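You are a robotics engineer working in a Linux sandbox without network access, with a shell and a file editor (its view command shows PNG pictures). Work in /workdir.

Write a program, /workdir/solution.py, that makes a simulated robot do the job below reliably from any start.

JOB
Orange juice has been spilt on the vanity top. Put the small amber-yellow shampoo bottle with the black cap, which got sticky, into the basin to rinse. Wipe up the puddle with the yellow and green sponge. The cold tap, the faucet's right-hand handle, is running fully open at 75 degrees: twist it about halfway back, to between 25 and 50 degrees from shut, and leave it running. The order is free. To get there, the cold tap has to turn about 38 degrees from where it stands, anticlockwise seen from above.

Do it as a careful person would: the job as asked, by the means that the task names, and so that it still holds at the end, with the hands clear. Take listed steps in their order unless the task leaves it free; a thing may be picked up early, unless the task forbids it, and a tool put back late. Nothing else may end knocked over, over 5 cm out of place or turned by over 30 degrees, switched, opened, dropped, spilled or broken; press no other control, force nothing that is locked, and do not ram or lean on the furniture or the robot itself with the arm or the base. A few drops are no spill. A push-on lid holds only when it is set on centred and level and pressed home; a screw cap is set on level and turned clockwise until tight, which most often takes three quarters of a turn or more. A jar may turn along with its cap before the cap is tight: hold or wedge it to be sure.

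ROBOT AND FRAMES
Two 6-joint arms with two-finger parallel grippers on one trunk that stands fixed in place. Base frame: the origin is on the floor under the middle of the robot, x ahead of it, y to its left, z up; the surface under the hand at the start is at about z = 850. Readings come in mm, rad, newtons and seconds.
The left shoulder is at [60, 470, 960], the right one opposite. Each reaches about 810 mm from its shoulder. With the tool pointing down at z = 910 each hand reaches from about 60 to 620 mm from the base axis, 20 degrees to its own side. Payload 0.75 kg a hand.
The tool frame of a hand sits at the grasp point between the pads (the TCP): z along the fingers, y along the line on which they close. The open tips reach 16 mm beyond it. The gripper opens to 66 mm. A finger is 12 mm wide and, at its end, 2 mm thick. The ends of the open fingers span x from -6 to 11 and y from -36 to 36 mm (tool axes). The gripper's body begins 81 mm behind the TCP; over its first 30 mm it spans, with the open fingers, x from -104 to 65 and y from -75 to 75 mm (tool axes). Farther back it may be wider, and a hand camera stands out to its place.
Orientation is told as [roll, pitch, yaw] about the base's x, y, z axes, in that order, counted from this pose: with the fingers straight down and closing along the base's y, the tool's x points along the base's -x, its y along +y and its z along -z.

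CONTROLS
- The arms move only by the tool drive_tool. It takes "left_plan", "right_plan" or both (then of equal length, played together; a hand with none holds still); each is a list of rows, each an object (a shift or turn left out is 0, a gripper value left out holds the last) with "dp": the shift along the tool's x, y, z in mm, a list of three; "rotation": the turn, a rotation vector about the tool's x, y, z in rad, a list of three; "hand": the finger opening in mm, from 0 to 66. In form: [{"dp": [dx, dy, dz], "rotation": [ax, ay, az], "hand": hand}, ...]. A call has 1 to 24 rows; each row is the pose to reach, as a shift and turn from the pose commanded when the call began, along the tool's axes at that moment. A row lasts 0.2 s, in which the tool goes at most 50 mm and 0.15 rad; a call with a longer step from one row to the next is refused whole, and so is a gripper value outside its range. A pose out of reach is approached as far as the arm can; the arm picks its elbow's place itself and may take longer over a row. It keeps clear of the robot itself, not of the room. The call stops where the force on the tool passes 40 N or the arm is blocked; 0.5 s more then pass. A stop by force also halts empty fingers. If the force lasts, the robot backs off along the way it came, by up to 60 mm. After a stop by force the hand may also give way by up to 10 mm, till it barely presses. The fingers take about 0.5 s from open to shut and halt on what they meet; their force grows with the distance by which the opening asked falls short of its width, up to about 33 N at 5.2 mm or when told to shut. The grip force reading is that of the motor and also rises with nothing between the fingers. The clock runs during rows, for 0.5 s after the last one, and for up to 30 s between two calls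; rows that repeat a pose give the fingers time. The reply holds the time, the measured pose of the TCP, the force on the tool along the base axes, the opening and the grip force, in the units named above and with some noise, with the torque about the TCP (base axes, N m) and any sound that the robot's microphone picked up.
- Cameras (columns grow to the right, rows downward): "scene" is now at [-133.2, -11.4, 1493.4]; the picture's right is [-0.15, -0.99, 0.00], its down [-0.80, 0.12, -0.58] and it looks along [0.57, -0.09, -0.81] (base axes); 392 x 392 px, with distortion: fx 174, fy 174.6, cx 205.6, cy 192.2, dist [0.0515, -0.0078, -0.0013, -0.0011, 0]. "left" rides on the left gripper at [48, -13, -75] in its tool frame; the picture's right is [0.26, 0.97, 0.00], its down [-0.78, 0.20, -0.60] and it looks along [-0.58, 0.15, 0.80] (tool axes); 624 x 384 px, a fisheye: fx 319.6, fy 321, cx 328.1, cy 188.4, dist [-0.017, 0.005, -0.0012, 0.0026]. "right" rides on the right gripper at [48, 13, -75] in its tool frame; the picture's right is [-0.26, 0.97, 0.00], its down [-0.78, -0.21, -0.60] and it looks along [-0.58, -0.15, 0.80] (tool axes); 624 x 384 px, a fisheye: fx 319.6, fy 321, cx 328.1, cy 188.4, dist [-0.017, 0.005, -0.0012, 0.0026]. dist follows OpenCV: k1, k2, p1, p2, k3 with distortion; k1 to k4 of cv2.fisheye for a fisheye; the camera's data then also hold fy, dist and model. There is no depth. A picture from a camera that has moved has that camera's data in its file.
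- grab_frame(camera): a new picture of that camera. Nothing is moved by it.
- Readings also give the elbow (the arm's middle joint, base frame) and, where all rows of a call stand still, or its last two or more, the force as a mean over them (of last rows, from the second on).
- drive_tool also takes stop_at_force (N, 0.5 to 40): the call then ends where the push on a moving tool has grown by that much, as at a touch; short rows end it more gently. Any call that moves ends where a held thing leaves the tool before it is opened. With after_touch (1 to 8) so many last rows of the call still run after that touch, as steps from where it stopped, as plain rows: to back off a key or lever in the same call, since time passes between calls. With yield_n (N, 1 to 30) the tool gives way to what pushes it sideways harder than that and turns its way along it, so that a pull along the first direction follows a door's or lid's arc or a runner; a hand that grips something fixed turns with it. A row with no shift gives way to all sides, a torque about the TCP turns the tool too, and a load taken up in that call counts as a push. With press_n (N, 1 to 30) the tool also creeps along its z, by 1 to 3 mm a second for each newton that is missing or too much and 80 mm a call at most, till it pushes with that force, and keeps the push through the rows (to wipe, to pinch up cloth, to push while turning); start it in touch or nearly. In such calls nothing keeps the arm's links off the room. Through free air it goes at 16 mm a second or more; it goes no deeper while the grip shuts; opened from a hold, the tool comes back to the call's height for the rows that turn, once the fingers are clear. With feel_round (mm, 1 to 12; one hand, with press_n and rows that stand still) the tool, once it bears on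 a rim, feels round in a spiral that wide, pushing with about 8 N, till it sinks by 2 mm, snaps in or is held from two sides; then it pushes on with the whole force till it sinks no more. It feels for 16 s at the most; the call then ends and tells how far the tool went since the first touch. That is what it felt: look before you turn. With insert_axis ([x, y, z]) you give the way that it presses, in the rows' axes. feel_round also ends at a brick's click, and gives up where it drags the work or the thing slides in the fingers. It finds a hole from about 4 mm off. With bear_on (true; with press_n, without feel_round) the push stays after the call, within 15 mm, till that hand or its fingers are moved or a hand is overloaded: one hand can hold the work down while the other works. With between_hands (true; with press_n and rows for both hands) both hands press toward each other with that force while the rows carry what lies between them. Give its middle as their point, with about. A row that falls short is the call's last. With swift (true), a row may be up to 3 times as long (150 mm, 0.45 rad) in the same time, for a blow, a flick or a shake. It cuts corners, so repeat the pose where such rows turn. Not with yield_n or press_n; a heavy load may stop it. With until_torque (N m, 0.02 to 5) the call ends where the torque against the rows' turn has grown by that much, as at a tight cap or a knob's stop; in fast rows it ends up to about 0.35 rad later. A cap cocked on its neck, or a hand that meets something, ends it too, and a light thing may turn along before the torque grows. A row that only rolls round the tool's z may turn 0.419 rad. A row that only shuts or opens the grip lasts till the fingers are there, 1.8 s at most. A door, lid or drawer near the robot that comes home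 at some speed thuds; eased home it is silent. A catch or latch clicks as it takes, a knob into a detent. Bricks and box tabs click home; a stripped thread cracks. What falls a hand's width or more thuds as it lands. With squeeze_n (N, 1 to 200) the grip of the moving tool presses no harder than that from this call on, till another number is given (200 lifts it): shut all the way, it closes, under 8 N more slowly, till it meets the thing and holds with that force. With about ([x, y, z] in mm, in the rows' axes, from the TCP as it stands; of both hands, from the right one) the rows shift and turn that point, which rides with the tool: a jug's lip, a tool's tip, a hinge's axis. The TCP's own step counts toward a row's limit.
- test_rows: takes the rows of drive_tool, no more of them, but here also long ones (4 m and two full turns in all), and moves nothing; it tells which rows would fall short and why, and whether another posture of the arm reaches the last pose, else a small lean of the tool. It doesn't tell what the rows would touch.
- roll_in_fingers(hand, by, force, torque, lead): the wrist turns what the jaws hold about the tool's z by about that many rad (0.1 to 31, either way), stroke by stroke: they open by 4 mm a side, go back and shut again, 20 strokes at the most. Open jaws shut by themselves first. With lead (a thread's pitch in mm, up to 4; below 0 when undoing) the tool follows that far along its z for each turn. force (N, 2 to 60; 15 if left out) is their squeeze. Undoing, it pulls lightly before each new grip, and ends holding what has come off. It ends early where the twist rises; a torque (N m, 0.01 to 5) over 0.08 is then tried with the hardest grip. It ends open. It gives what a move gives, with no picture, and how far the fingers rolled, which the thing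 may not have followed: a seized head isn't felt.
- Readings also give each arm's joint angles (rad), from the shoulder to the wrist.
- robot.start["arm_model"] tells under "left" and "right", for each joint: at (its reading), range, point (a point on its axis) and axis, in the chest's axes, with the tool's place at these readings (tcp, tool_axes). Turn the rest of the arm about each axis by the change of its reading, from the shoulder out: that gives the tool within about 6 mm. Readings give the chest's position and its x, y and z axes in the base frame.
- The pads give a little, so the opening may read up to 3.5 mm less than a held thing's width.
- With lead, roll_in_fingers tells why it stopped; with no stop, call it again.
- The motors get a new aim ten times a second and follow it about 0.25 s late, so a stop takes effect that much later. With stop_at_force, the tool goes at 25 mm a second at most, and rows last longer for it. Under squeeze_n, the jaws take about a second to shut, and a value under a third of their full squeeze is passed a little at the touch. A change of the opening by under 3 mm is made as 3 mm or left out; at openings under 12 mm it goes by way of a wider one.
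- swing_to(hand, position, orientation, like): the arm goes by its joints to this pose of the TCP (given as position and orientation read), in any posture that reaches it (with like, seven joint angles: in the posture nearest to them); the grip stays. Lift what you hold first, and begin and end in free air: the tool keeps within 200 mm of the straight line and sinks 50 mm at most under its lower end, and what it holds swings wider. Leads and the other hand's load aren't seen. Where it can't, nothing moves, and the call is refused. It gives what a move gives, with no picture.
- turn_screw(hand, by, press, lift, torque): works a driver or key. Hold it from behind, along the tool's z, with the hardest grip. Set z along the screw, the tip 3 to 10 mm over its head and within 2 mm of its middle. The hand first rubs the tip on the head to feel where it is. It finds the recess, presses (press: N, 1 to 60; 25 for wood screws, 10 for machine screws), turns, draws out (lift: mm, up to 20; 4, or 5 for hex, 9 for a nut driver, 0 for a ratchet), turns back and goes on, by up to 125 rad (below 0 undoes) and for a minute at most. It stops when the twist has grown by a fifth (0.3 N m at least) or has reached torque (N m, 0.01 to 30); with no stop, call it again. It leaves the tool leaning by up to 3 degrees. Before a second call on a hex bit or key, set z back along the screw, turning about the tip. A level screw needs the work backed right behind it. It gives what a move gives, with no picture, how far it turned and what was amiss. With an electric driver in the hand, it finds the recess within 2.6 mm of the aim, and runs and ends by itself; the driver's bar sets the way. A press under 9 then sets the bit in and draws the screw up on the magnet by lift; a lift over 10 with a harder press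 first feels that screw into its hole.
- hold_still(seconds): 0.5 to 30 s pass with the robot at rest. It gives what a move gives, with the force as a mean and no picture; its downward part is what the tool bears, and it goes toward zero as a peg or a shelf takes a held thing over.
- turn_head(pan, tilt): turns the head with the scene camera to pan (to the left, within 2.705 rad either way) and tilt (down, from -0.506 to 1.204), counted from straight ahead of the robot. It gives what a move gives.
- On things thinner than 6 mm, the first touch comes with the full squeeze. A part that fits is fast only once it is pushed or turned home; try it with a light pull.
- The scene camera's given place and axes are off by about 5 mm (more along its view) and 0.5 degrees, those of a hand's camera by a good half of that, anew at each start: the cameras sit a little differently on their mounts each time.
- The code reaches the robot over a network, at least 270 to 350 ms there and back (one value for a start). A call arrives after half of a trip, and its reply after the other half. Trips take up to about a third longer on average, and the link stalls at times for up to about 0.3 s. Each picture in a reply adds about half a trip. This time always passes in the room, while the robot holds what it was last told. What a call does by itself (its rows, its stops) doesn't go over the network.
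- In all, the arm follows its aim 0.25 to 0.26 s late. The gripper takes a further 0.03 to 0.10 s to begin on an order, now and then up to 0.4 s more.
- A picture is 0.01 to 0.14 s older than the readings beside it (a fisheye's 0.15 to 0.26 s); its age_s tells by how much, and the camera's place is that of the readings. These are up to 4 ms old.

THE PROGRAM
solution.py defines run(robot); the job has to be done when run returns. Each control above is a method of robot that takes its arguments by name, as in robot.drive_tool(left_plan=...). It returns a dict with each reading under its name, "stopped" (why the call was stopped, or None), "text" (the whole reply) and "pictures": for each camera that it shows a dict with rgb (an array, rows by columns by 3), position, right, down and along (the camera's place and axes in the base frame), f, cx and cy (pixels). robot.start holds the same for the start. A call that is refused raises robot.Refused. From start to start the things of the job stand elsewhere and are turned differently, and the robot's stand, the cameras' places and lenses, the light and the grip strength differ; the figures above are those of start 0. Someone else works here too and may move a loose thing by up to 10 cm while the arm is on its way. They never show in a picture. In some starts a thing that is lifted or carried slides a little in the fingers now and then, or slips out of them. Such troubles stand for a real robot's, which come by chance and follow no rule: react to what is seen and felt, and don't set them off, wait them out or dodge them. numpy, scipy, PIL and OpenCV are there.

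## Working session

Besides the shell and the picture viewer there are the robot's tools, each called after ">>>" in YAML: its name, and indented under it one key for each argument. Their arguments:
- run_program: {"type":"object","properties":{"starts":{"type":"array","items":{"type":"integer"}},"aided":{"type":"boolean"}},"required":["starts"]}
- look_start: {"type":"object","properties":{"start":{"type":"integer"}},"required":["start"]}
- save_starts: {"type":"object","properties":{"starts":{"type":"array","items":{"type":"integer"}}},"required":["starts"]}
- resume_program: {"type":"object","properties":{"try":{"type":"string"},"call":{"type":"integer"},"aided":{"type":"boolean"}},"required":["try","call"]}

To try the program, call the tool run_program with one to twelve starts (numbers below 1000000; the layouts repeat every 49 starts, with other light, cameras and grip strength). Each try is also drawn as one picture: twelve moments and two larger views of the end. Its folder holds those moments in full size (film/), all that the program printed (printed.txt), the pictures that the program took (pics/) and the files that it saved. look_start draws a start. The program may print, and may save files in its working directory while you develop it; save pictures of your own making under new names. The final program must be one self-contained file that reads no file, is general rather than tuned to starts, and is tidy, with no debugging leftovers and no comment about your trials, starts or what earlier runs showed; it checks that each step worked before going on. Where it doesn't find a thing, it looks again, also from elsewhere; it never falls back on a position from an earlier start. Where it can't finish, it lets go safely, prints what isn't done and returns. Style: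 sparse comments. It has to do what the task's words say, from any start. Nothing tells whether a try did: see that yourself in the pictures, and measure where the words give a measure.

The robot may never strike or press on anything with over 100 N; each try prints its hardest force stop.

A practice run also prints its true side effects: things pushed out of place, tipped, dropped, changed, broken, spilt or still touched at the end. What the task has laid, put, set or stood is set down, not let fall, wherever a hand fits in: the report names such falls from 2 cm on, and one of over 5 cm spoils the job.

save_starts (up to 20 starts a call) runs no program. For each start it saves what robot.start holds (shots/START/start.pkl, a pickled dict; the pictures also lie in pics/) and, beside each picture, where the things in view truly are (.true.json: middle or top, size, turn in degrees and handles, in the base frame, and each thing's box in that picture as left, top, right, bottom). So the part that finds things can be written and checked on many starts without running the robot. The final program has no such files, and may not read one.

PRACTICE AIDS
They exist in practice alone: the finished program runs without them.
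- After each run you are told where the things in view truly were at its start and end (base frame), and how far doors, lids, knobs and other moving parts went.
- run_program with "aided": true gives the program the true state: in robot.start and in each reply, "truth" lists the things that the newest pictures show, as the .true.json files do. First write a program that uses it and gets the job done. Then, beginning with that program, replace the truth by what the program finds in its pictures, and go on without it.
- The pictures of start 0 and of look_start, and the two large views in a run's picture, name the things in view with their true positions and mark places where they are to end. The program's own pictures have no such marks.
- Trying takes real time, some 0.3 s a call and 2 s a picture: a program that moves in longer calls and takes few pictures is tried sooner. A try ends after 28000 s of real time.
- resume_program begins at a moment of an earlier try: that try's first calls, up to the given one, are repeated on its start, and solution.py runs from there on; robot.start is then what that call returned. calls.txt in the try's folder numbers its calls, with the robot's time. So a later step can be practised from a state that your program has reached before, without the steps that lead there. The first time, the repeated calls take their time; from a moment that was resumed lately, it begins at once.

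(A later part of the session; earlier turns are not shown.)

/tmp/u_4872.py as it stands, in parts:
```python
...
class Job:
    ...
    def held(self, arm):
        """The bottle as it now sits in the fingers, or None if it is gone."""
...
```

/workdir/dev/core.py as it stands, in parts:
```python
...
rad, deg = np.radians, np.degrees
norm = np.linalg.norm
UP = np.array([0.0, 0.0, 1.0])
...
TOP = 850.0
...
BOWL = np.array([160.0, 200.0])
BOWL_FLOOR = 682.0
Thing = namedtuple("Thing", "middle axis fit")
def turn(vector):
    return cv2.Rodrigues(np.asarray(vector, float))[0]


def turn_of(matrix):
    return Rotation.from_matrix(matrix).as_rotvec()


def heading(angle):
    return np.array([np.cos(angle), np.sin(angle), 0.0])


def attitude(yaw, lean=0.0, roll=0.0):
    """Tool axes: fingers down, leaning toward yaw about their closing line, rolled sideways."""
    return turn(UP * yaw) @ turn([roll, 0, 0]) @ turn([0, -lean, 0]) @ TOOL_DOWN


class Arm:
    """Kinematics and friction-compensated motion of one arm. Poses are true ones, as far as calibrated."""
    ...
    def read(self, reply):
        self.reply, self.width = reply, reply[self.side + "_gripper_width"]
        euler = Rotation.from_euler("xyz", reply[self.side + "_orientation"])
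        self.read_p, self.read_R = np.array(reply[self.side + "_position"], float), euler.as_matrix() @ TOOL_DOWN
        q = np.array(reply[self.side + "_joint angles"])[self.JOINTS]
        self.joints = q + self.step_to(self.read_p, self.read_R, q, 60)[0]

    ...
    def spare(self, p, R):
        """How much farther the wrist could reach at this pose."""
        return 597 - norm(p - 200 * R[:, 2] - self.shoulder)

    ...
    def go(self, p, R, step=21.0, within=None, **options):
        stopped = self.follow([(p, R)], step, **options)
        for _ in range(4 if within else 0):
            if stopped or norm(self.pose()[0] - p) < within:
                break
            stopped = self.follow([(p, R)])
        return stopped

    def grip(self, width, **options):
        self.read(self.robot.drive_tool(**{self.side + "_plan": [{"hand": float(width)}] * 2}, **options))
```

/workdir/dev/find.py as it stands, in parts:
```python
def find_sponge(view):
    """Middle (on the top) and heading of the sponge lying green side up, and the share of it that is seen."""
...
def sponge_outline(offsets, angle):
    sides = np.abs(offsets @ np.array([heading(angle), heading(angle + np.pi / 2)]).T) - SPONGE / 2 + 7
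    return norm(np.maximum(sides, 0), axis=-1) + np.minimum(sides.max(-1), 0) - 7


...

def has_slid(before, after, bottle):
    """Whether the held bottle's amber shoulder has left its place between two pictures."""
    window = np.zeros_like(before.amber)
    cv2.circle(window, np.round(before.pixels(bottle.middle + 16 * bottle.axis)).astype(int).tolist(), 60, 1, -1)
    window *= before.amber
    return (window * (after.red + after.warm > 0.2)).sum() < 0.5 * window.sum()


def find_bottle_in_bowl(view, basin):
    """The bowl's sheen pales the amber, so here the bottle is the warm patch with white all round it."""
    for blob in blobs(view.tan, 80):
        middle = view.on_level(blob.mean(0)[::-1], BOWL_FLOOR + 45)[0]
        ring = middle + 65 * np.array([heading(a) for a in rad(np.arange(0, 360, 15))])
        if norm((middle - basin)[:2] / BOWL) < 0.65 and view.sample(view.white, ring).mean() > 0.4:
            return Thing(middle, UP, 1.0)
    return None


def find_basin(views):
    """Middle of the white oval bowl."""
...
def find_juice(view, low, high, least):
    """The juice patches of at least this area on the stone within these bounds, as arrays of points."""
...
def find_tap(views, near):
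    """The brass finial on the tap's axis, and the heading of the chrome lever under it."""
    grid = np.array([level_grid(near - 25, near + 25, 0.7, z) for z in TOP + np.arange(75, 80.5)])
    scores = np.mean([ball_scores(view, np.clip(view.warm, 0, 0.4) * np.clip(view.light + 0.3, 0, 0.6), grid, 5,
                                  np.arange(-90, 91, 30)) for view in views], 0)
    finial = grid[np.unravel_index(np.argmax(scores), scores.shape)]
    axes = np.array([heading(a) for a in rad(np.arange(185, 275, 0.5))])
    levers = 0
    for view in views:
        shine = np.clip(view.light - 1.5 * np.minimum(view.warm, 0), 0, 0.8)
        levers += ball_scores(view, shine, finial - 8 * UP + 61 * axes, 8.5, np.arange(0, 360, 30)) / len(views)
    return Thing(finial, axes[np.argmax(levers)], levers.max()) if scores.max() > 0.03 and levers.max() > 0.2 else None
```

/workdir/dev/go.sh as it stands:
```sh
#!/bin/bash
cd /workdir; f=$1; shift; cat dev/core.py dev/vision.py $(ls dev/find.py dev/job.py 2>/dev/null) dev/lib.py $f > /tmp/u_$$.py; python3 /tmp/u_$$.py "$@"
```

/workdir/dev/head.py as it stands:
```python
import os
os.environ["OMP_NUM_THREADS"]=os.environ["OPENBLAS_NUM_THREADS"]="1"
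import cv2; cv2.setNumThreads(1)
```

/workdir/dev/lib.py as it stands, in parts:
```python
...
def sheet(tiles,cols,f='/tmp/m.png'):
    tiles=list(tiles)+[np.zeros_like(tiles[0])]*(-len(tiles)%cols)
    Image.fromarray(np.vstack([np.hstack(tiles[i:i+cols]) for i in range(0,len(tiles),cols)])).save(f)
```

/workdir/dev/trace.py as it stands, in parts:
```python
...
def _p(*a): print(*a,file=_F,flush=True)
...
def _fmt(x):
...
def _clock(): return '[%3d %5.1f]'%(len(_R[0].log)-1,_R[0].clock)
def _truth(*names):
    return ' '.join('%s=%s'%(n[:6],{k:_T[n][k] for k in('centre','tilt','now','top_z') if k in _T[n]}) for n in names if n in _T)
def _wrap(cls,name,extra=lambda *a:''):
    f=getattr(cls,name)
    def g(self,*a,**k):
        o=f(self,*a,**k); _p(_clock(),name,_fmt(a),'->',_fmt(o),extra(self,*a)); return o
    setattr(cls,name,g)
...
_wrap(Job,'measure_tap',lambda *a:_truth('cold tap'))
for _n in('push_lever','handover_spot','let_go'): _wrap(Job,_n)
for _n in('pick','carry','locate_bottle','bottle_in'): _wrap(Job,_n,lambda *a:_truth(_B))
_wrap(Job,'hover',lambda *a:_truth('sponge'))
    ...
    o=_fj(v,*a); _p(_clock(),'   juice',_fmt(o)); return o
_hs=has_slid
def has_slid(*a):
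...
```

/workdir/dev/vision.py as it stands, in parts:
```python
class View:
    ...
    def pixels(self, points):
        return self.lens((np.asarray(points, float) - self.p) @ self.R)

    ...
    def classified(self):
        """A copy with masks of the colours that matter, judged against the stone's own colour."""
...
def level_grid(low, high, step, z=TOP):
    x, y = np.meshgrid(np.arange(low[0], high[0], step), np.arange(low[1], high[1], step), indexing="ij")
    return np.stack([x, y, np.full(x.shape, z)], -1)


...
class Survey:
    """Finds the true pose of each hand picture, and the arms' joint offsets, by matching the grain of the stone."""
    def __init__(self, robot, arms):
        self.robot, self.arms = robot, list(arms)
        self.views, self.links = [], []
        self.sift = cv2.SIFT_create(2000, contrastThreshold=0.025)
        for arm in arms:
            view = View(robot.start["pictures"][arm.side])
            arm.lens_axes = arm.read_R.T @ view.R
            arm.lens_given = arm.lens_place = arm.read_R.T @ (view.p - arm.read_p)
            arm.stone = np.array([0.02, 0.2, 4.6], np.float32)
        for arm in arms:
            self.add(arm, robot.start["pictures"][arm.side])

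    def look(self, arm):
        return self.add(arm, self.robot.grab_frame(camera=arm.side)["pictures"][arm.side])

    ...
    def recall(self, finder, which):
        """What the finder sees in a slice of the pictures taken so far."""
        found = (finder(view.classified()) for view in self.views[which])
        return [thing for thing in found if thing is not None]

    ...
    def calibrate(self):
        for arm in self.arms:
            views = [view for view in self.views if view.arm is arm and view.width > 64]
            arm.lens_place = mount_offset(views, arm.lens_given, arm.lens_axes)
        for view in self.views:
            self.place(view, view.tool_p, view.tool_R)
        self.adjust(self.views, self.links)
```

```bash
cd /workdir; python3 - <<'E'
s=open('dev/find.py').read()
a=s.index("def has_slid("); b=s.index("def find_bottle_in_bowl(")
s=s[:a]+'''def has_slid(before, after, bottle):
    """Whether the held bottle's amber shoulder has left its place between two pictures."""
    window = np.zeros_like(before.amber)
    cv2.circle(window, np.round(before.pixels(bottle.middle + 16 * bottle.axis)).astype(int).tolist(), 60, 1, -1)
    window *= before.amber
    return (window * (after.warm > 0.25)).sum() < 0.35 * window.sum()


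'''+s[b:]
s=s.replace("grid = np.array([level_grid(near - 25, near + 25, 0.7, z) for z in TOP + np.arange(75, 80.5)])","grid = level_grid(near - 30, near + 30, 0.5, near[2])")
open('dev/find.py','w').write(s)
E
cat > dev/job.py <<'E'


CRUISE = TOP + 160
SIGN = {"left": 1.0, "right": -1.0}
TIPS = np.array([2.5, 0.0, 16.0])
LEFT_TIP = np.array([2.5, 33.0, 16.0])
FINIAL_FROM_BASIN = np.array([232.0, -53.0, 77.0])
SHUT_HEADING = 270
TAP_GOAL = 39
EMPTY = 18
OVERVIEW, LATEST = slice(6), slice(-2, None)


class Failed(Exception):
    pass


def bearing(vector):
    return np.arctan2(vector[1], vector[0])


def level(point, z):
    return np.r_[point[:2], z]


def reach(arm, point, tool_point, least=0, swing=0):
    """The least leaning pose, heading away from the shoulder, that brings a point of the tool to this point."""
    for lean in range(least, 59, 2):
        R = attitude(bearing(point - arm.shoulder) + rad(swing), rad(lean))
        if arm.spare(point - R @ tool_point, R) > 20:
            break
    return point - R @ tool_point, R


def in_reach(arm, p, R):
    while arm.spare(p, R) < 12 and norm((p - arm.shoulder)[:2]) > 200:
        p = p - 3 * heading(bearing(p - arm.shoulder))
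    return p, R


def drawn_back(arm, p, R):
    """The pose back along the fingers at which their tips clear the bottle's cap."""
    return in_reach(arm, p - R[:, 2] * max(TOP + 125 - p[2], 0) / max(-R[2, 2], 0.6), R)


def move(arm, p, R, **options):
    for _ in range(3):
        stopped = arm.go(p, R, **options)
        if not stopped:
            return
    raise Failed(f"the {arm.side} arm was stopped: {stopped}")


def travel(arm, p, R, **options):
    """Move to a pose, over the things on the top unless it is close by."""
    at, axes = arm.pose()
    if norm((p - at)[:2]) > 70:
        for point, turned in ((at, axes), (p, R)):
            if point[2] < CRUISE - 15:
                move(arm, *in_reach(arm, level(point, CRUISE), turned))
    move(arm, p, R, **options)


def bring(arm, p, R, **options):
    """Move with the bottle; tells whether it is still held."""
    for _ in range(3):
        if arm.width < EMPTY or not arm.go(*in_reach(arm, p, R), **options):
            break
        arm.grip(0)
    return arm.width > EMPTY


def lower(arm, down, R):
    """Sink in small steps till the bottle bears on the ground; the joints' friction would fool a force stop."""
    lag = 0.0
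    for _ in range(40):
        z = arm.pose()[0][2]
        if lag > 12 or z < down[2] - 2 or not bring(arm, level(down, z - 8), R, step=5):
            return
        lag = max(0.0, lag + 7 - (z - arm.pose()[0][2]))


def let_go(arm):
    if arm.width < 54:
        arm.grip(arm.width + 12)
    arm.grip(66)
    move(arm, *drawn_back(arm, *arm.pose()))


def park(arm):
    p = np.array([330, 330 * SIGN[arm.side], TOP + 210])
    if norm(arm.pose()[0] - p) > 30:
        travel(arm, p, attitude(rad(-10 * SIGN[arm.side])))


def grasp_pose(arm, bottle, lean):
    """A low hold on the body, which leaves the bottle room to slide."""
    outward = bearing(bottle.middle - arm.shoulder)
    if bottle.axis[2] > 0.7:
        R = attitude(outward, rad(lean))
        return bottle.middle - 10 * UP - TIPS[0] * R[:, 0], R
    yaw = outward + (bearing(bottle.axis) - outward + np.pi / 2) % np.pi - np.pi / 2
    R = turn(rad(lean) * heading(outward - np.pi / 2)) @ attitude(yaw)
    return bottle.middle - 6 * bottle.axis + (3 + 28 * abs(R[2, 1])) * UP - TIPS[0] * R[:, 0], R


class Job:
    def __init__(self, robot):
        self.left, self.right = self.arms = [Arm(robot, "left"), Arm(robot, "right")]
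        self.survey = Survey(robot, self.arms)
        self.look = self.survey.look
        self.basin = None

    def make_room_for(self, arm):
        park(self.right if arm is self.left else self.left)

    def gaze(self, arm, point, distance=250, swing=0):
        between_fingers = np.array([-0.338, 0.133 * SIGN[arm.side], 0.932])
        self.make_room_for(arm)
        travel(arm, *reach(arm, point, arm.lens_place + distance * between_fingers, swing=swing))
        return self.look(arm)

    def search(self, name, finder, near=None):
        """Look round a point, then all over the top and into the basin, till the finder sees its thing."""
        places = [] if near is None else [near + [0, y, 0] for y in (0, -70, 70)]
        places += [self.basin + [x, y, 0] for y in (-350, -500, -220, -650) for x in (-120, 40)]
        for place in places + [self.basin, self.basin + [-200, 0, 0]]:
            arm = self.left if place[1] > self.basin[1] - 150 else self.right
            found = finder(self.gaze(arm, level(place, TOP)))
            if found is not None:
                return found
        raise Failed(f"the {name} was not found")

    def over_bowl(self, point, margin=0.0):
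        return norm((point - self.basin)[..., :2] / (BOWL + margin), axis=-1) < 1

    def get_bearings(self):
        left, right = self.arms
        for arm, x, y, yaw in ((right, 330, -330, 20), (left, 330, 220, 0), (right, 380, -200, 0), (left, 450, 150, 0)):
            move(arm, np.array([x, y, TOP + 205]), attitude(rad(yaw)))
            self.look(arm)
        self.survey.calibrate()
        self.basin = find_basin([view.classified() for view in self.survey.views if view.arm is left])
        for x, y in ((500, 250), (450, 400), (600, 150)):
            if self.basin is None:
                self.basin = find_basin([self.gaze(left, np.array([x, y, TOP]), 330)])
        if self.basin is None:
            raise Failed("the basin was not found")

    def give_up(self):
        for arm in self.arms:
            p, R = arm.pose()
            if 27 < arm.width < 36:
                lower(arm, level(p, 20 + (BOWL_FLOOR if self.over_bowl(p) else TOP)), R)
            let_go(arm)

    def measure_tap(self, near):
        """The cold tap's finial, and how far open the tap stands."""
        for swings in ((0, 0, 25), (12, -8, 18)):
            views = [self.gaze(self.left, near + [-20, -10, -10], distance, swing)
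                     for distance, swing in zip((300, 220, 240), swings)]
            tap = find_tap(views, near)
            if tap:
                return tap.middle, SHUT_HEADING - deg(bearing(tap.axis)) % 360
        raise Failed("the cold tap was not found")

    def push_lever(self, finial, start, end):
        """Sweep the left fingertip round the tap between two headings; tells the heading that it got to."""
        arm = self.left

        def pose(angle, back=0, up=0):
            tip = finial + 53 * heading(rad(angle)) - 12 * UP
            for yaw in range(10, -21, -1):
                R = attitude(rad(yaw), rad(64))
                if arm.spare(tip - R @ LEFT_TIP, R) > 18:
                    break
            return tip - R @ LEFT_TIP - back * R[:, 2] + up * UP, R

        move(arm, *pose(start, 70, 30))
        move(arm, *pose(start, 35), within=3)
        self.look(arm)
        if not arm.go(*pose(start), step=10, within=2):
            for angle in np.linspace(start, end, int((end - start) / 10) + 2)[1:]:
                if arm.go(*pose(angle), step=4):
                    break
        p, R = arm.pose()
        reached = deg(bearing(p + R @ LEFT_TIP - finial)) % 360
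        free = max(start, reached - 16)
        move(arm, *pose(free), step=6)
        move(arm, *pose(free, 70, 30))
        return reached

    def turn_tap(self):
        finial, angle = self.measure_tap(self.basin + FINIAL_FROM_BASIN)
        lead = 5.0  # degrees by which the lever runs ahead of the fingertip
        for _ in range(4):
            if angle < TAP_GOAL + 6:
                break
            reached = self.push_lever(finial, SHUT_HEADING - angle - 17, SHUT_HEADING - TAP_GOAL - lead)
            before, (finial, angle) = angle, self.measure_tap(finial)
            lead = np.clip(SHUT_HEADING - angle - reached + 2, -3, 15) if angle < before - 3 else lead - 4
        if not 26 < angle < 49:
            raise Failed(f"the tap stands at about {angle:.0f} degrees")

    def bottle_in(self, view):
        # Only from above the bowl can a bottle that stands in front of it not pass for one inside.
        return (find_bottle_in_bowl(view, self.basin) if self.over_bowl(view.p) else None) or find_bottle(view)

    def handover_spot(self):
        """A place on the top, between the basin, the front edge and the sponge, that both hands reach."""
        spots = level_grid(self.basin + [-190, -260, 0], self.basin + [-100, -120, 0], 5)
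        spots = spots[~self.over_bowl(spots, 45)]
        room = np.minimum(555 - norm((spots - self.left.shoulder)[:, :2], axis=1),
                          690 - norm((spots - self.right.shoulder)[:, :2], axis=1))
        sponge = self.last_sponge()
        if sponge:
            room = np.minimum(room, sponge_outline(spots - sponge.middle, bearing(sponge.axis)) - 15)
        return spots[np.argmax(room)]

    def pick(self, arm, bottle, lean):
        """Grip the bottle once it is seen to stay put; tells where it was last seen and whether it is held."""
        self.make_room_for(arm)
        for _ in range(4):
            travel(arm, *drawn_back(arm, *grasp_pose(arm, bottle, lean)), within=3)
            expected, bottle = bottle, find_bottle(self.look(arm))
            if not bottle:
                return expected, False
            p, R = grasp_pose(arm, bottle, lean)
            if arm.spare(p, R) < 12:
                break
            if norm(bottle.middle - expected.middle) < 8 and norm(turn_of(R @ arm.pose()[1].T)) < 0.25:
                if not arm.go(p, R, step=10, within=3):
                    arm.grip(0, squeeze_n=30)
                if 24 < arm.width < 36:
                    return bottle, True
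                let_go(arm)
                break
        return bottle, False

    def carry(self, arm, bottle, spot, R):
        """Take the held bottle to a spot, just clear of the sponge's height, and set it down there."""
        p, axes = arm.pose()
        down = level(spot + R @ axes.T @ (p - bottle.middle), spot[2] + p[2] - TOP)
        gripped, height, slid = self.look(arm), 44, False
        for share in np.linspace(0, 1, int(norm((down - p)[:2]) / 85) + 2):
            at, turned = level(p + share * (down - p), p[2]), turn(share * turn_of(R @ axes.T)) @ axes
            if not bring(arm, at + height * UP, turned, within=5):
                return
            if self.over_bowl(at) and self.over_bowl(spot):
                bring(arm, down + 110 * UP, R)
                bring(arm, down + height * UP, R)
                break
            if not slid and has_slid(gripped, self.look(arm), bottle):
                if share == 0:
                    down, R = p, axes
                    break
                height, slid = height + 18, True
                bring(arm, at + height * UP, turned)
        lower(arm, down, R)

    def rinse_bottle(self):
        """Only the left hand reaches into the basin; the right one first brings the bottle within its reach."""
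        left, right = self.arms
        seen = self.survey.recall(find_bottle, OVERVIEW)
        near = max(seen, key=lambda thing: thing.fit).middle if seen else None
        bottle = self.search("bottle", self.bottle_in, near)
        for _ in range(12):
            if bottle.middle[2] < TOP:
                return
            arm, lean, spot = left, 0, level(self.basin + [0, 52, 0], BOWL_FLOOR)
            if left.spare(*grasp_pose(left, bottle, 0)) < 20:
                arm, spot = right, self.handover_spot()
                ends = bottle, bottle._replace(middle=level(spot, bottle.middle[2]))
                for lean in range(20 if bottle.axis[2] > 0.7 else 0, 50, 2):
                    if all(right.spare(*grasp_pose(right, end, lean)) > 25 for end in ends):
                        break
            bottle, holding = self.pick(arm, bottle, lean)
            near = bottle.middle
            if holding:
                swing = turn(UP * (bearing(spot - arm.shoulder) - bearing(near - arm.shoulder)))
                self.carry(arm, bottle, spot, attitude(rad(-90)) if arm is left else swing @ arm.pose()[1])
                near = arm.pose()[0]
                let_go(arm)
            bottle = self.bottle_in(self.look(arm)) or self.search("bottle", self.bottle_in, near)
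        raise Failed("the bottle could not be moved")

    def last_sponge(self):
        seen = self.survey.recall(find_sponge, LATEST) or self.survey.recall(find_sponge, OVERVIEW)
        return max(seen, key=lambda thing: thing.fit, default=None)

    def hover(self, middle):
        """Hold the fingers just off the sponge, following it if it has been moved; tells where it is."""
        arm = self.right
        for _ in range(5):
            p, R = reach(arm, middle + 34 * UP, TIPS, 28)
            travel(arm, p - 62 * R[:, 2], R)
            sponge = find_sponge(self.look(arm))
            if sponge and norm(sponge.middle - middle) < 30:
                return sponge
            if not sponge:
                arm.grip(66)
                sponge = self.search("sponge", find_sponge, middle)
                self.make_room_for(arm)
                arm.grip(24)
            middle = sponge.middle
        raise Failed("the sponge could not be reached")

    def slide(self, sponge, goal):
        """Press on the sponge and rub it along the top to a goal, with a new hold for each stroke lest it tip."""
        arm = self.right
        for _ in range(8):
            length = norm(goal - sponge.middle) + 1e-6
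            way = (goal - sponge.middle) / length
            start = sponge.middle - 12 * way
            end = start + way * length / np.ceil(length / 145)
            lean = max(np.arccos(-reach(arm, point + 22 * UP, TIPS, 28)[1][2, 2]) for point in (start, end))
            for point, height, options in ((start, 44, {}), (start, 23, {"step": 8, "within": 3}),
                                           (end, 23, {"step": 12}), (end, 50, {})):
                R = attitude(bearing(point - arm.shoulder), lean)
                move(arm, point + height * UP - R @ TIPS, R, **options)
            sponge = self.hover(end + 12 * way)
            if norm(goal - sponge.middle) < np.clip(0.3 * length, 25, 40):
                return sponge
        raise Failed("the sponge does not follow the hand")

    def rub_over(self, sponge, juice):
        """Wipe to and fro along the sponge's length, from the near side of the juice to the far one."""
        toward = juice.mean(0) - sponge.middle
        along, across = (way if way @ toward > 0 else -way for way in (sponge.axis, np.cross(UP, sponge.axis)))
        u, v = juice @ along, juice @ across
        ends = u.min() - 22, u.max() + 22
        lanes = np.linspace(v.min() - 14, max(v.max() - 12, v.mean()), int(np.ptp(v) / 12) + 2)
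        for k, lane in enumerate(np.r_[lanes[0], lanes, lanes[-1]]):
            sponge = self.slide(sponge, ends[k % 2] * along + lane * across + TOP * UP)
        return sponge

    def wipe(self):
        arm = self.right

        def puddle(view):
            patches = find_juice(view, self.basin + [-220, -750, 0], self.basin + [240, -150, 0], 400)
            return patches[0] if patches else None

        sponge = self.last_sponge()
        seen = self.survey.recall(puddle, OVERVIEW)
        juice = self.search("puddle", puddle, max(seen, key=len).mean(0) if seen else None)
        middle, home = juice.mean(0), None
        sponge = sponge or self.search("sponge", find_sponge)
        for _ in range(4):
            self.make_room_for(arm)
            arm.grip(24)
            sponge = self.hover(sponge.middle)
            if home is None:
                home = middle + heading(bearing(sponge.middle - middle)) * max(125, norm(sponge.middle - middle))
            sponge = self.slide(self.rub_over(sponge, juice), home)
            arm.grip(66)
            views = (self.gaze(arm, middle, 220, swing) for swing in (0, -15))
            left_over = [patch for view in views for patch in find_juice(view, middle - 110, middle + 110, 12)]
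            if not left_over:
                return
            juice = np.vstack(left_over)
        raise Failed("some juice is still there")


def run(robot):
    def attempt(name, step, *arguments):
        try:
            step(*arguments)
        except (Failed, robot.Refused) as error:
            print(f"Not done: {name} ({error})")
            return False
        return True

    job = Job(robot)
    if attempt("any part of the job", job.get_bearings):
        for name, step in (("turning the cold tap down", job.turn_tap),
                           ("putting the bottle into the basin", job.rinse_bottle),
                           ("wiping up the juice", job.wipe)):
            if not attempt(name, step):
                attempt("letting go", job.give_up)
    for arm in job.arms:
        attempt(f"taking the {arm.side} hand away", park, arm)
E
sed -i 's/robot, list(arms)$/robot, arms/' dev/vision.py
python3 - <<'E'
s=open('/workdir/dev/trace.py').read()
s=s.replace("for _n in('push_lever','handover_spot','let_go'): _wrap(Job,_n)","for _n in('push_lever','handover_spot'): _wrap(Job,_n)")
s=s.replace("('pick','carry','locate_bottle','bottle_in')","('pick','carry','search','bottle_in')")
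s=s.replace("_hs=has_slid","""_fb=find_bottle
def find_bottle(v):
    o=_fb(v)
    if v.tool_p[2]<995: _p(_clock(),'   near_bottle',_fmt(o),_truth(_B))
    return o
_lo=lower
def lower(a,d,R):
    _lo(a,d,R); _p(_clock(),'   lowered',a.pose()[0]-d,a.reply[a.side+'_force'],'w',a.width,_truth(_B))
_hs=has_slid""")
open('/workdir/dev/trace.py','w').write(s)
E
cat > dev/u22.py <<'E'
tiles=[]
for run in sys.argv[1:]:
    V=views(run); cs=sorted(V)
    L=[V[c].classified() for c in cs[:6] if V[c].side=='left']; basin=find_basin(L)
    res=[]
    for c in cs:
        v=V[c]
        if norm((v.p-basin)[:2]/BOWL)<1 and v.width>60:
            b=find_bottle_in_bowl(v.classified(),basin); res.append((c,int(b is not None),int(v.T['small shampoo bottle']['centre'][2]<800)))
    taps=[c for c in cs[6:] if V[c].side=='left' and V[c].tool_p[2]>985 and V[c].tool_p[0]>560]
    out=[]
    for i in range(0,len(taps)-2,3):
        t=find_tap([V[c].classified() for c in taps[i:i+3]],basin+[232,-53,77]); out.append((t.middle[:2],round(270-deg(bearing(t.axis))%360-V[taps[i+2]].T['cold tap']['now'],1)))
    print(run,'bowl wrong',[r for r in res if r[1]!=r[2]],len(res),'tap',*[f'{a} {b}' for a,b in out])
    v=V[cs[-2]]; tiles.append(v.rgb[::-1,::-1][70:350,150:470])
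    if run=='021_start10':
        for ids in ((41,44,46,48),(71,73,75)):
            a=V[ids[0]].classified(); print([bool(has_slid(a,V[c].classified(),Thing(a.tool_p+2.5*a.tool_R[:,0]+10*UP,UP,1))) for c in ids])
sheet(tiles,4)
E
dev/go.sh dev/u22.py 021_start10 021_start1 020_start5 020_start7 020_start8 020_start9 019_start18 019_start2
```

```text
021_start10 bowl wrong [] 9 tap [738. 221.] -3.0 [738.  221.5] -0.7
[False, False, False, True]
[False, False, True]
021_start1 bowl wrong [] 9 tap [743.5 220. ] -1.5 [743.5 220. ] -1.3
020_start5 bowl wrong [] 9 tap [736. 218.] 0.5 [736. 220.] -0.8
020_start7 bowl wrong [] 9 tap [739. 219.] 0.0 [741. 218.] 1.8
020_start8 bowl wrong [] 9 tap [739. 167.] 0.0 [741.  167.5] -0.6
020_start9 bowl wrong [] 9 tap [733. 172.] -0.5 [732.5 172.5] -1.2
019_start18 bowl wrong [] 12 tap [795.  208.5] -1.5 [794.5 207. ] 3.1 [795.  207.5] 1.4
019_start2 bowl wrong [] 13 tap [744.  160.5] 0.0 [746. 159.] 1.6 [744.5 161. ] -0.6
```

View /tmp/m.png

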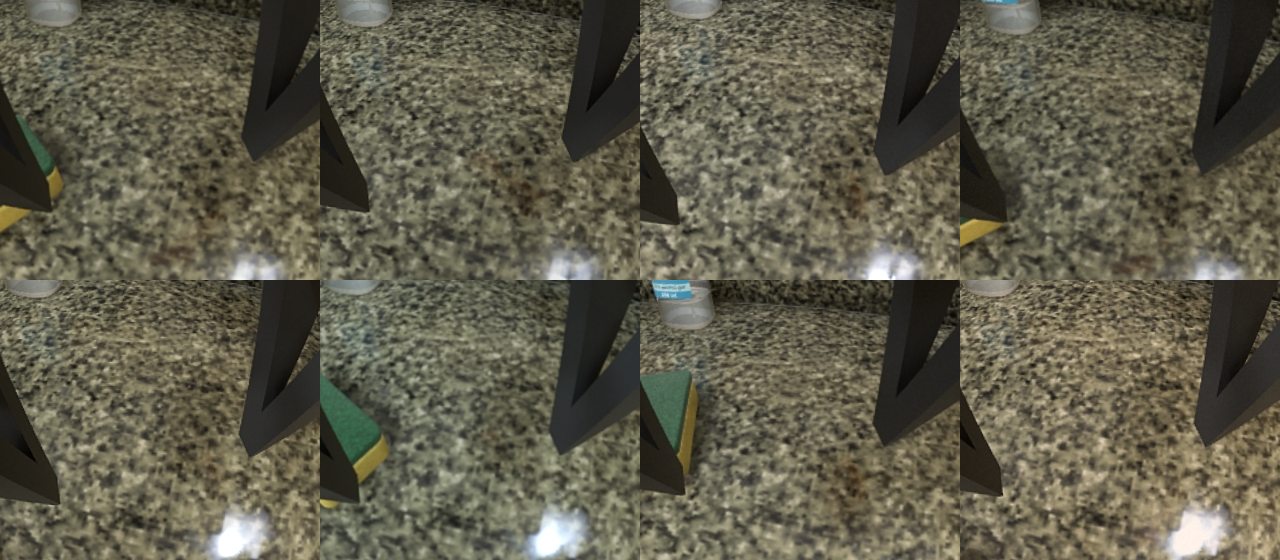

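```bash
cd /workdir && cat dev/mk.sh && wc -l dev/core.py dev/vision.py dev/find.py dev/job.py && cat dev/core.py
```

```text
#!/bin/bash
cd /workdir; cat ${1:+dev/head.py} dev/core.py dev/vision.py dev/find.py dev/job.py "$@" > solution.py; python3 -c "import ast;ast.parse(open('solution.py').read())"; wc -l solution.py
  147 dev/core.py
  255 dev/vision.py
  160 dev/find.py
  382 dev/job.py
  944 total
from collections import namedtuple
from copy import copy

import cv2
import numpy as np
from scipy.optimize import least_squares
from scipy.spatial.transform import Rotation

rad, deg = np.radians, np.degrees
norm = np.linalg.norm
UP = np.array([0.0, 0.0, 1.0])
TOOL_DOWN = np.diag([-1.0, 1.0, -1.0])
LEVER = np.array([1, 1, 1, 200, 200, 200.0])
TOP = 850.0
SPONGE = np.array([96.0, 66.0])
BOWL = np.array([160.0, 200.0])
BOWL_FLOOR = 682.0

Thing = namedtuple("Thing", "middle axis fit")


def turn(vector):
    return cv2.Rodrigues(np.asarray(vector, float))[0]


def turn_of(matrix):
    return Rotation.from_matrix(matrix).as_rotvec()


def heading(angle):
    return np.array([np.cos(angle), np.sin(angle), 0.0])


def attitude(yaw, lean=0.0, roll=0.0):
    """Tool axes: fingers down, leaning toward yaw about their closing line, rolled sideways."""
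    return turn(UP * yaw) @ turn([roll, 0, 0]) @ turn([0, -lean, 0]) @ TOOL_DOWN


class Arm:
    """Kinematics and friction-compensated motion of one arm. Poses are true ones, as far as calibrated."""

    JOINTS = [0, 1, 3, 4, 5, 6]
    STICTION = np.array([4.0, 15.0, 6.0, 3.0, 4.0, 4.0]) * 1e-3
    DROOP = np.array([0.0, -0.012, 0.0, 0.0, 0.0, 0.0])

    def __init__(self, robot, side):
        self.robot, self.side = robot, side
        model = robot.start["arm_model"][side]
        chest = np.array(robot.start["chest position"], float)
        self.zero, self.limits, axes, points = (
            np.array(model[key], float)[self.JOINTS] for key in ("at", "range", "axis", "point"))
        self.axes = axes / norm(axes, axis=1, keepdims=True)
        self.points = points + chest
        self.tcp = np.array(model["tcp"]) + chest
        self.tool_axes = Rotation.from_matrix(np.array(model["tool_axes"]).T).as_matrix()
        self.shoulder = self.points[1]
        self.slack, self.offset = np.zeros(6), np.zeros(6)
        self.shift, self.twist = np.zeros(3), np.eye(3)
        self.read(robot.start)

    def read(self, reply):
        self.reply, self.width = reply, reply[self.side + "_gripper_width"]
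        euler = Rotation.from_euler("xyz", reply[self.side + "_orientation"])
        self.read_p, self.read_R = np.array(reply[self.side + "_position"], float), euler.as_matrix() @ TOOL_DOWN
        q = np.array(reply[self.side + "_joint angles"])[self.JOINTS]
        self.joints = q + self.step_to(self.read_p, self.read_R, q, 60)[0]

    def forward(self, q):
        R, t, axes, points = np.eye(3), np.zeros(3), [], []
        for axis, point, angle in zip(self.axes, self.points, q - self.zero):
            axes.append(R @ axis)
            points.append(R @ point + t)
            step = turn(axis * angle)
            R, t = R @ step, t + R @ (point - step @ point)
        p, axes = R @ self.tcp + t, np.array(axes)
        return p, R @ self.tool_axes, np.vstack([np.cross(axes, p - np.array(points)).T, axes.T])

    def step_to(self, p, R, q, damping):
        at, axes, J = self.forward(q)
        error, J = LEVER * np.r_[p - at, turn_of(R @ axes.T)], LEVER[:, None] * J
        return np.linalg.solve(J.T @ J + damping ** 2 * np.eye(6), J.T @ error), norm(error)

    def inverse(self, p, R, q):
        p, R, q = p - self.shift, self.twist.T @ R, q + self.offset
        for _ in range(40):
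            step, error = self.step_to(p, R, q, 2)
            if error < 0.02:
                break
            q = q + step * min(1.0, 0.3 / np.abs(step).max())
            q[2] = max(q[2], 0.25)
        return q - self.offset

    def pose(self):
        p, R, _ = self.forward(self.joints + self.offset)
        return p + self.shift, self.twist @ R

    def spare(self, p, R):
        """How much farther the wrist could reach at this pose."""
        return 597 - norm(p - 200 * R[:, 2] - self.shoulder)

    def drive(self, aims, **options):
        """Pass through joint aims; each joint's command leads by its stiction in the way that it moves."""
        q, slack = self.joints, self.slack
        start = q
        command = first = q + self.STICTION * slack
        p0, R0, _ = self.forward(command + self.DROOP)
        rows = []
        for aim in aims:
            slack = np.clip(slack + (aim - q) / (0.15 * self.STICTION + 0.001), -1, 1)
            q, command = aim, aim + self.STICTION * slack
            p1, R1, _ = self.forward(command + self.DROOP)
            rows.append({"dp": (R0.T @ (p1 - p0)).tolist(), "rotation": turn_of(R0.T @ R1).tolist()})
        self.read(self.robot.drive_tool(**{self.side + "_plan": rows}, **options))
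        moved = self.joints - start
        left = np.clip(self.slack + (command - first - moved) / self.STICTION, -1, 1)
        self.slack = np.where((np.abs(moved) > 0.004) & (moved * slack > 0) & (np.abs(slack) > 0.9), slack, left)
        return self.reply["stopped"]

    def follow(self, poses, step=21.0, **options):
        """Go through poses in straight lines; tells why it was stopped, if it was."""
        aims, q, (p0, R0) = [], self.joints, self.pose()
        for p, R in poses:
            twist = turn_of(R0.T @ R)
            n = int(max(1, np.ceil(norm(p - p0) / step), np.ceil(norm(twist) / 0.08)))
            for k in range(1, n + 1):
                aim = self.inverse(p0 + (p - p0) * k / n, R0 @ turn(twist * k / n), q)
                (pa, Ra, _), (pb, Rb, _) = self.forward(q), self.forward(aim)
                parts = 1 + int(max(norm(pb - pa) / 22, norm(turn_of(Ra.T @ Rb)) / 0.085))
                aims += list(np.linspace(q, aim, parts + 1)[1:])
                q = aim
            p0, R0 = p, R
        for part in np.array_split(aims, -(-len(aims) // 24)):
            stopped = self.drive(part, **options)
            if stopped:
                return stopped
        return None

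    def go(self, p, R, step=21.0, within=None, **options):
        stopped = self.follow([(p, R)], step, **options)
        for _ in range(4 if within else 0):
            if stopped or norm(self.pose()[0] - p) < within:
                break
            stopped = self.follow([(p, R)])
        return stopped

    def grip(self, width, **options):
        self.read(self.robot.drive_tool(**{self.side + "_plan": [{"hand": float(width)}] * 2}, **options))
```

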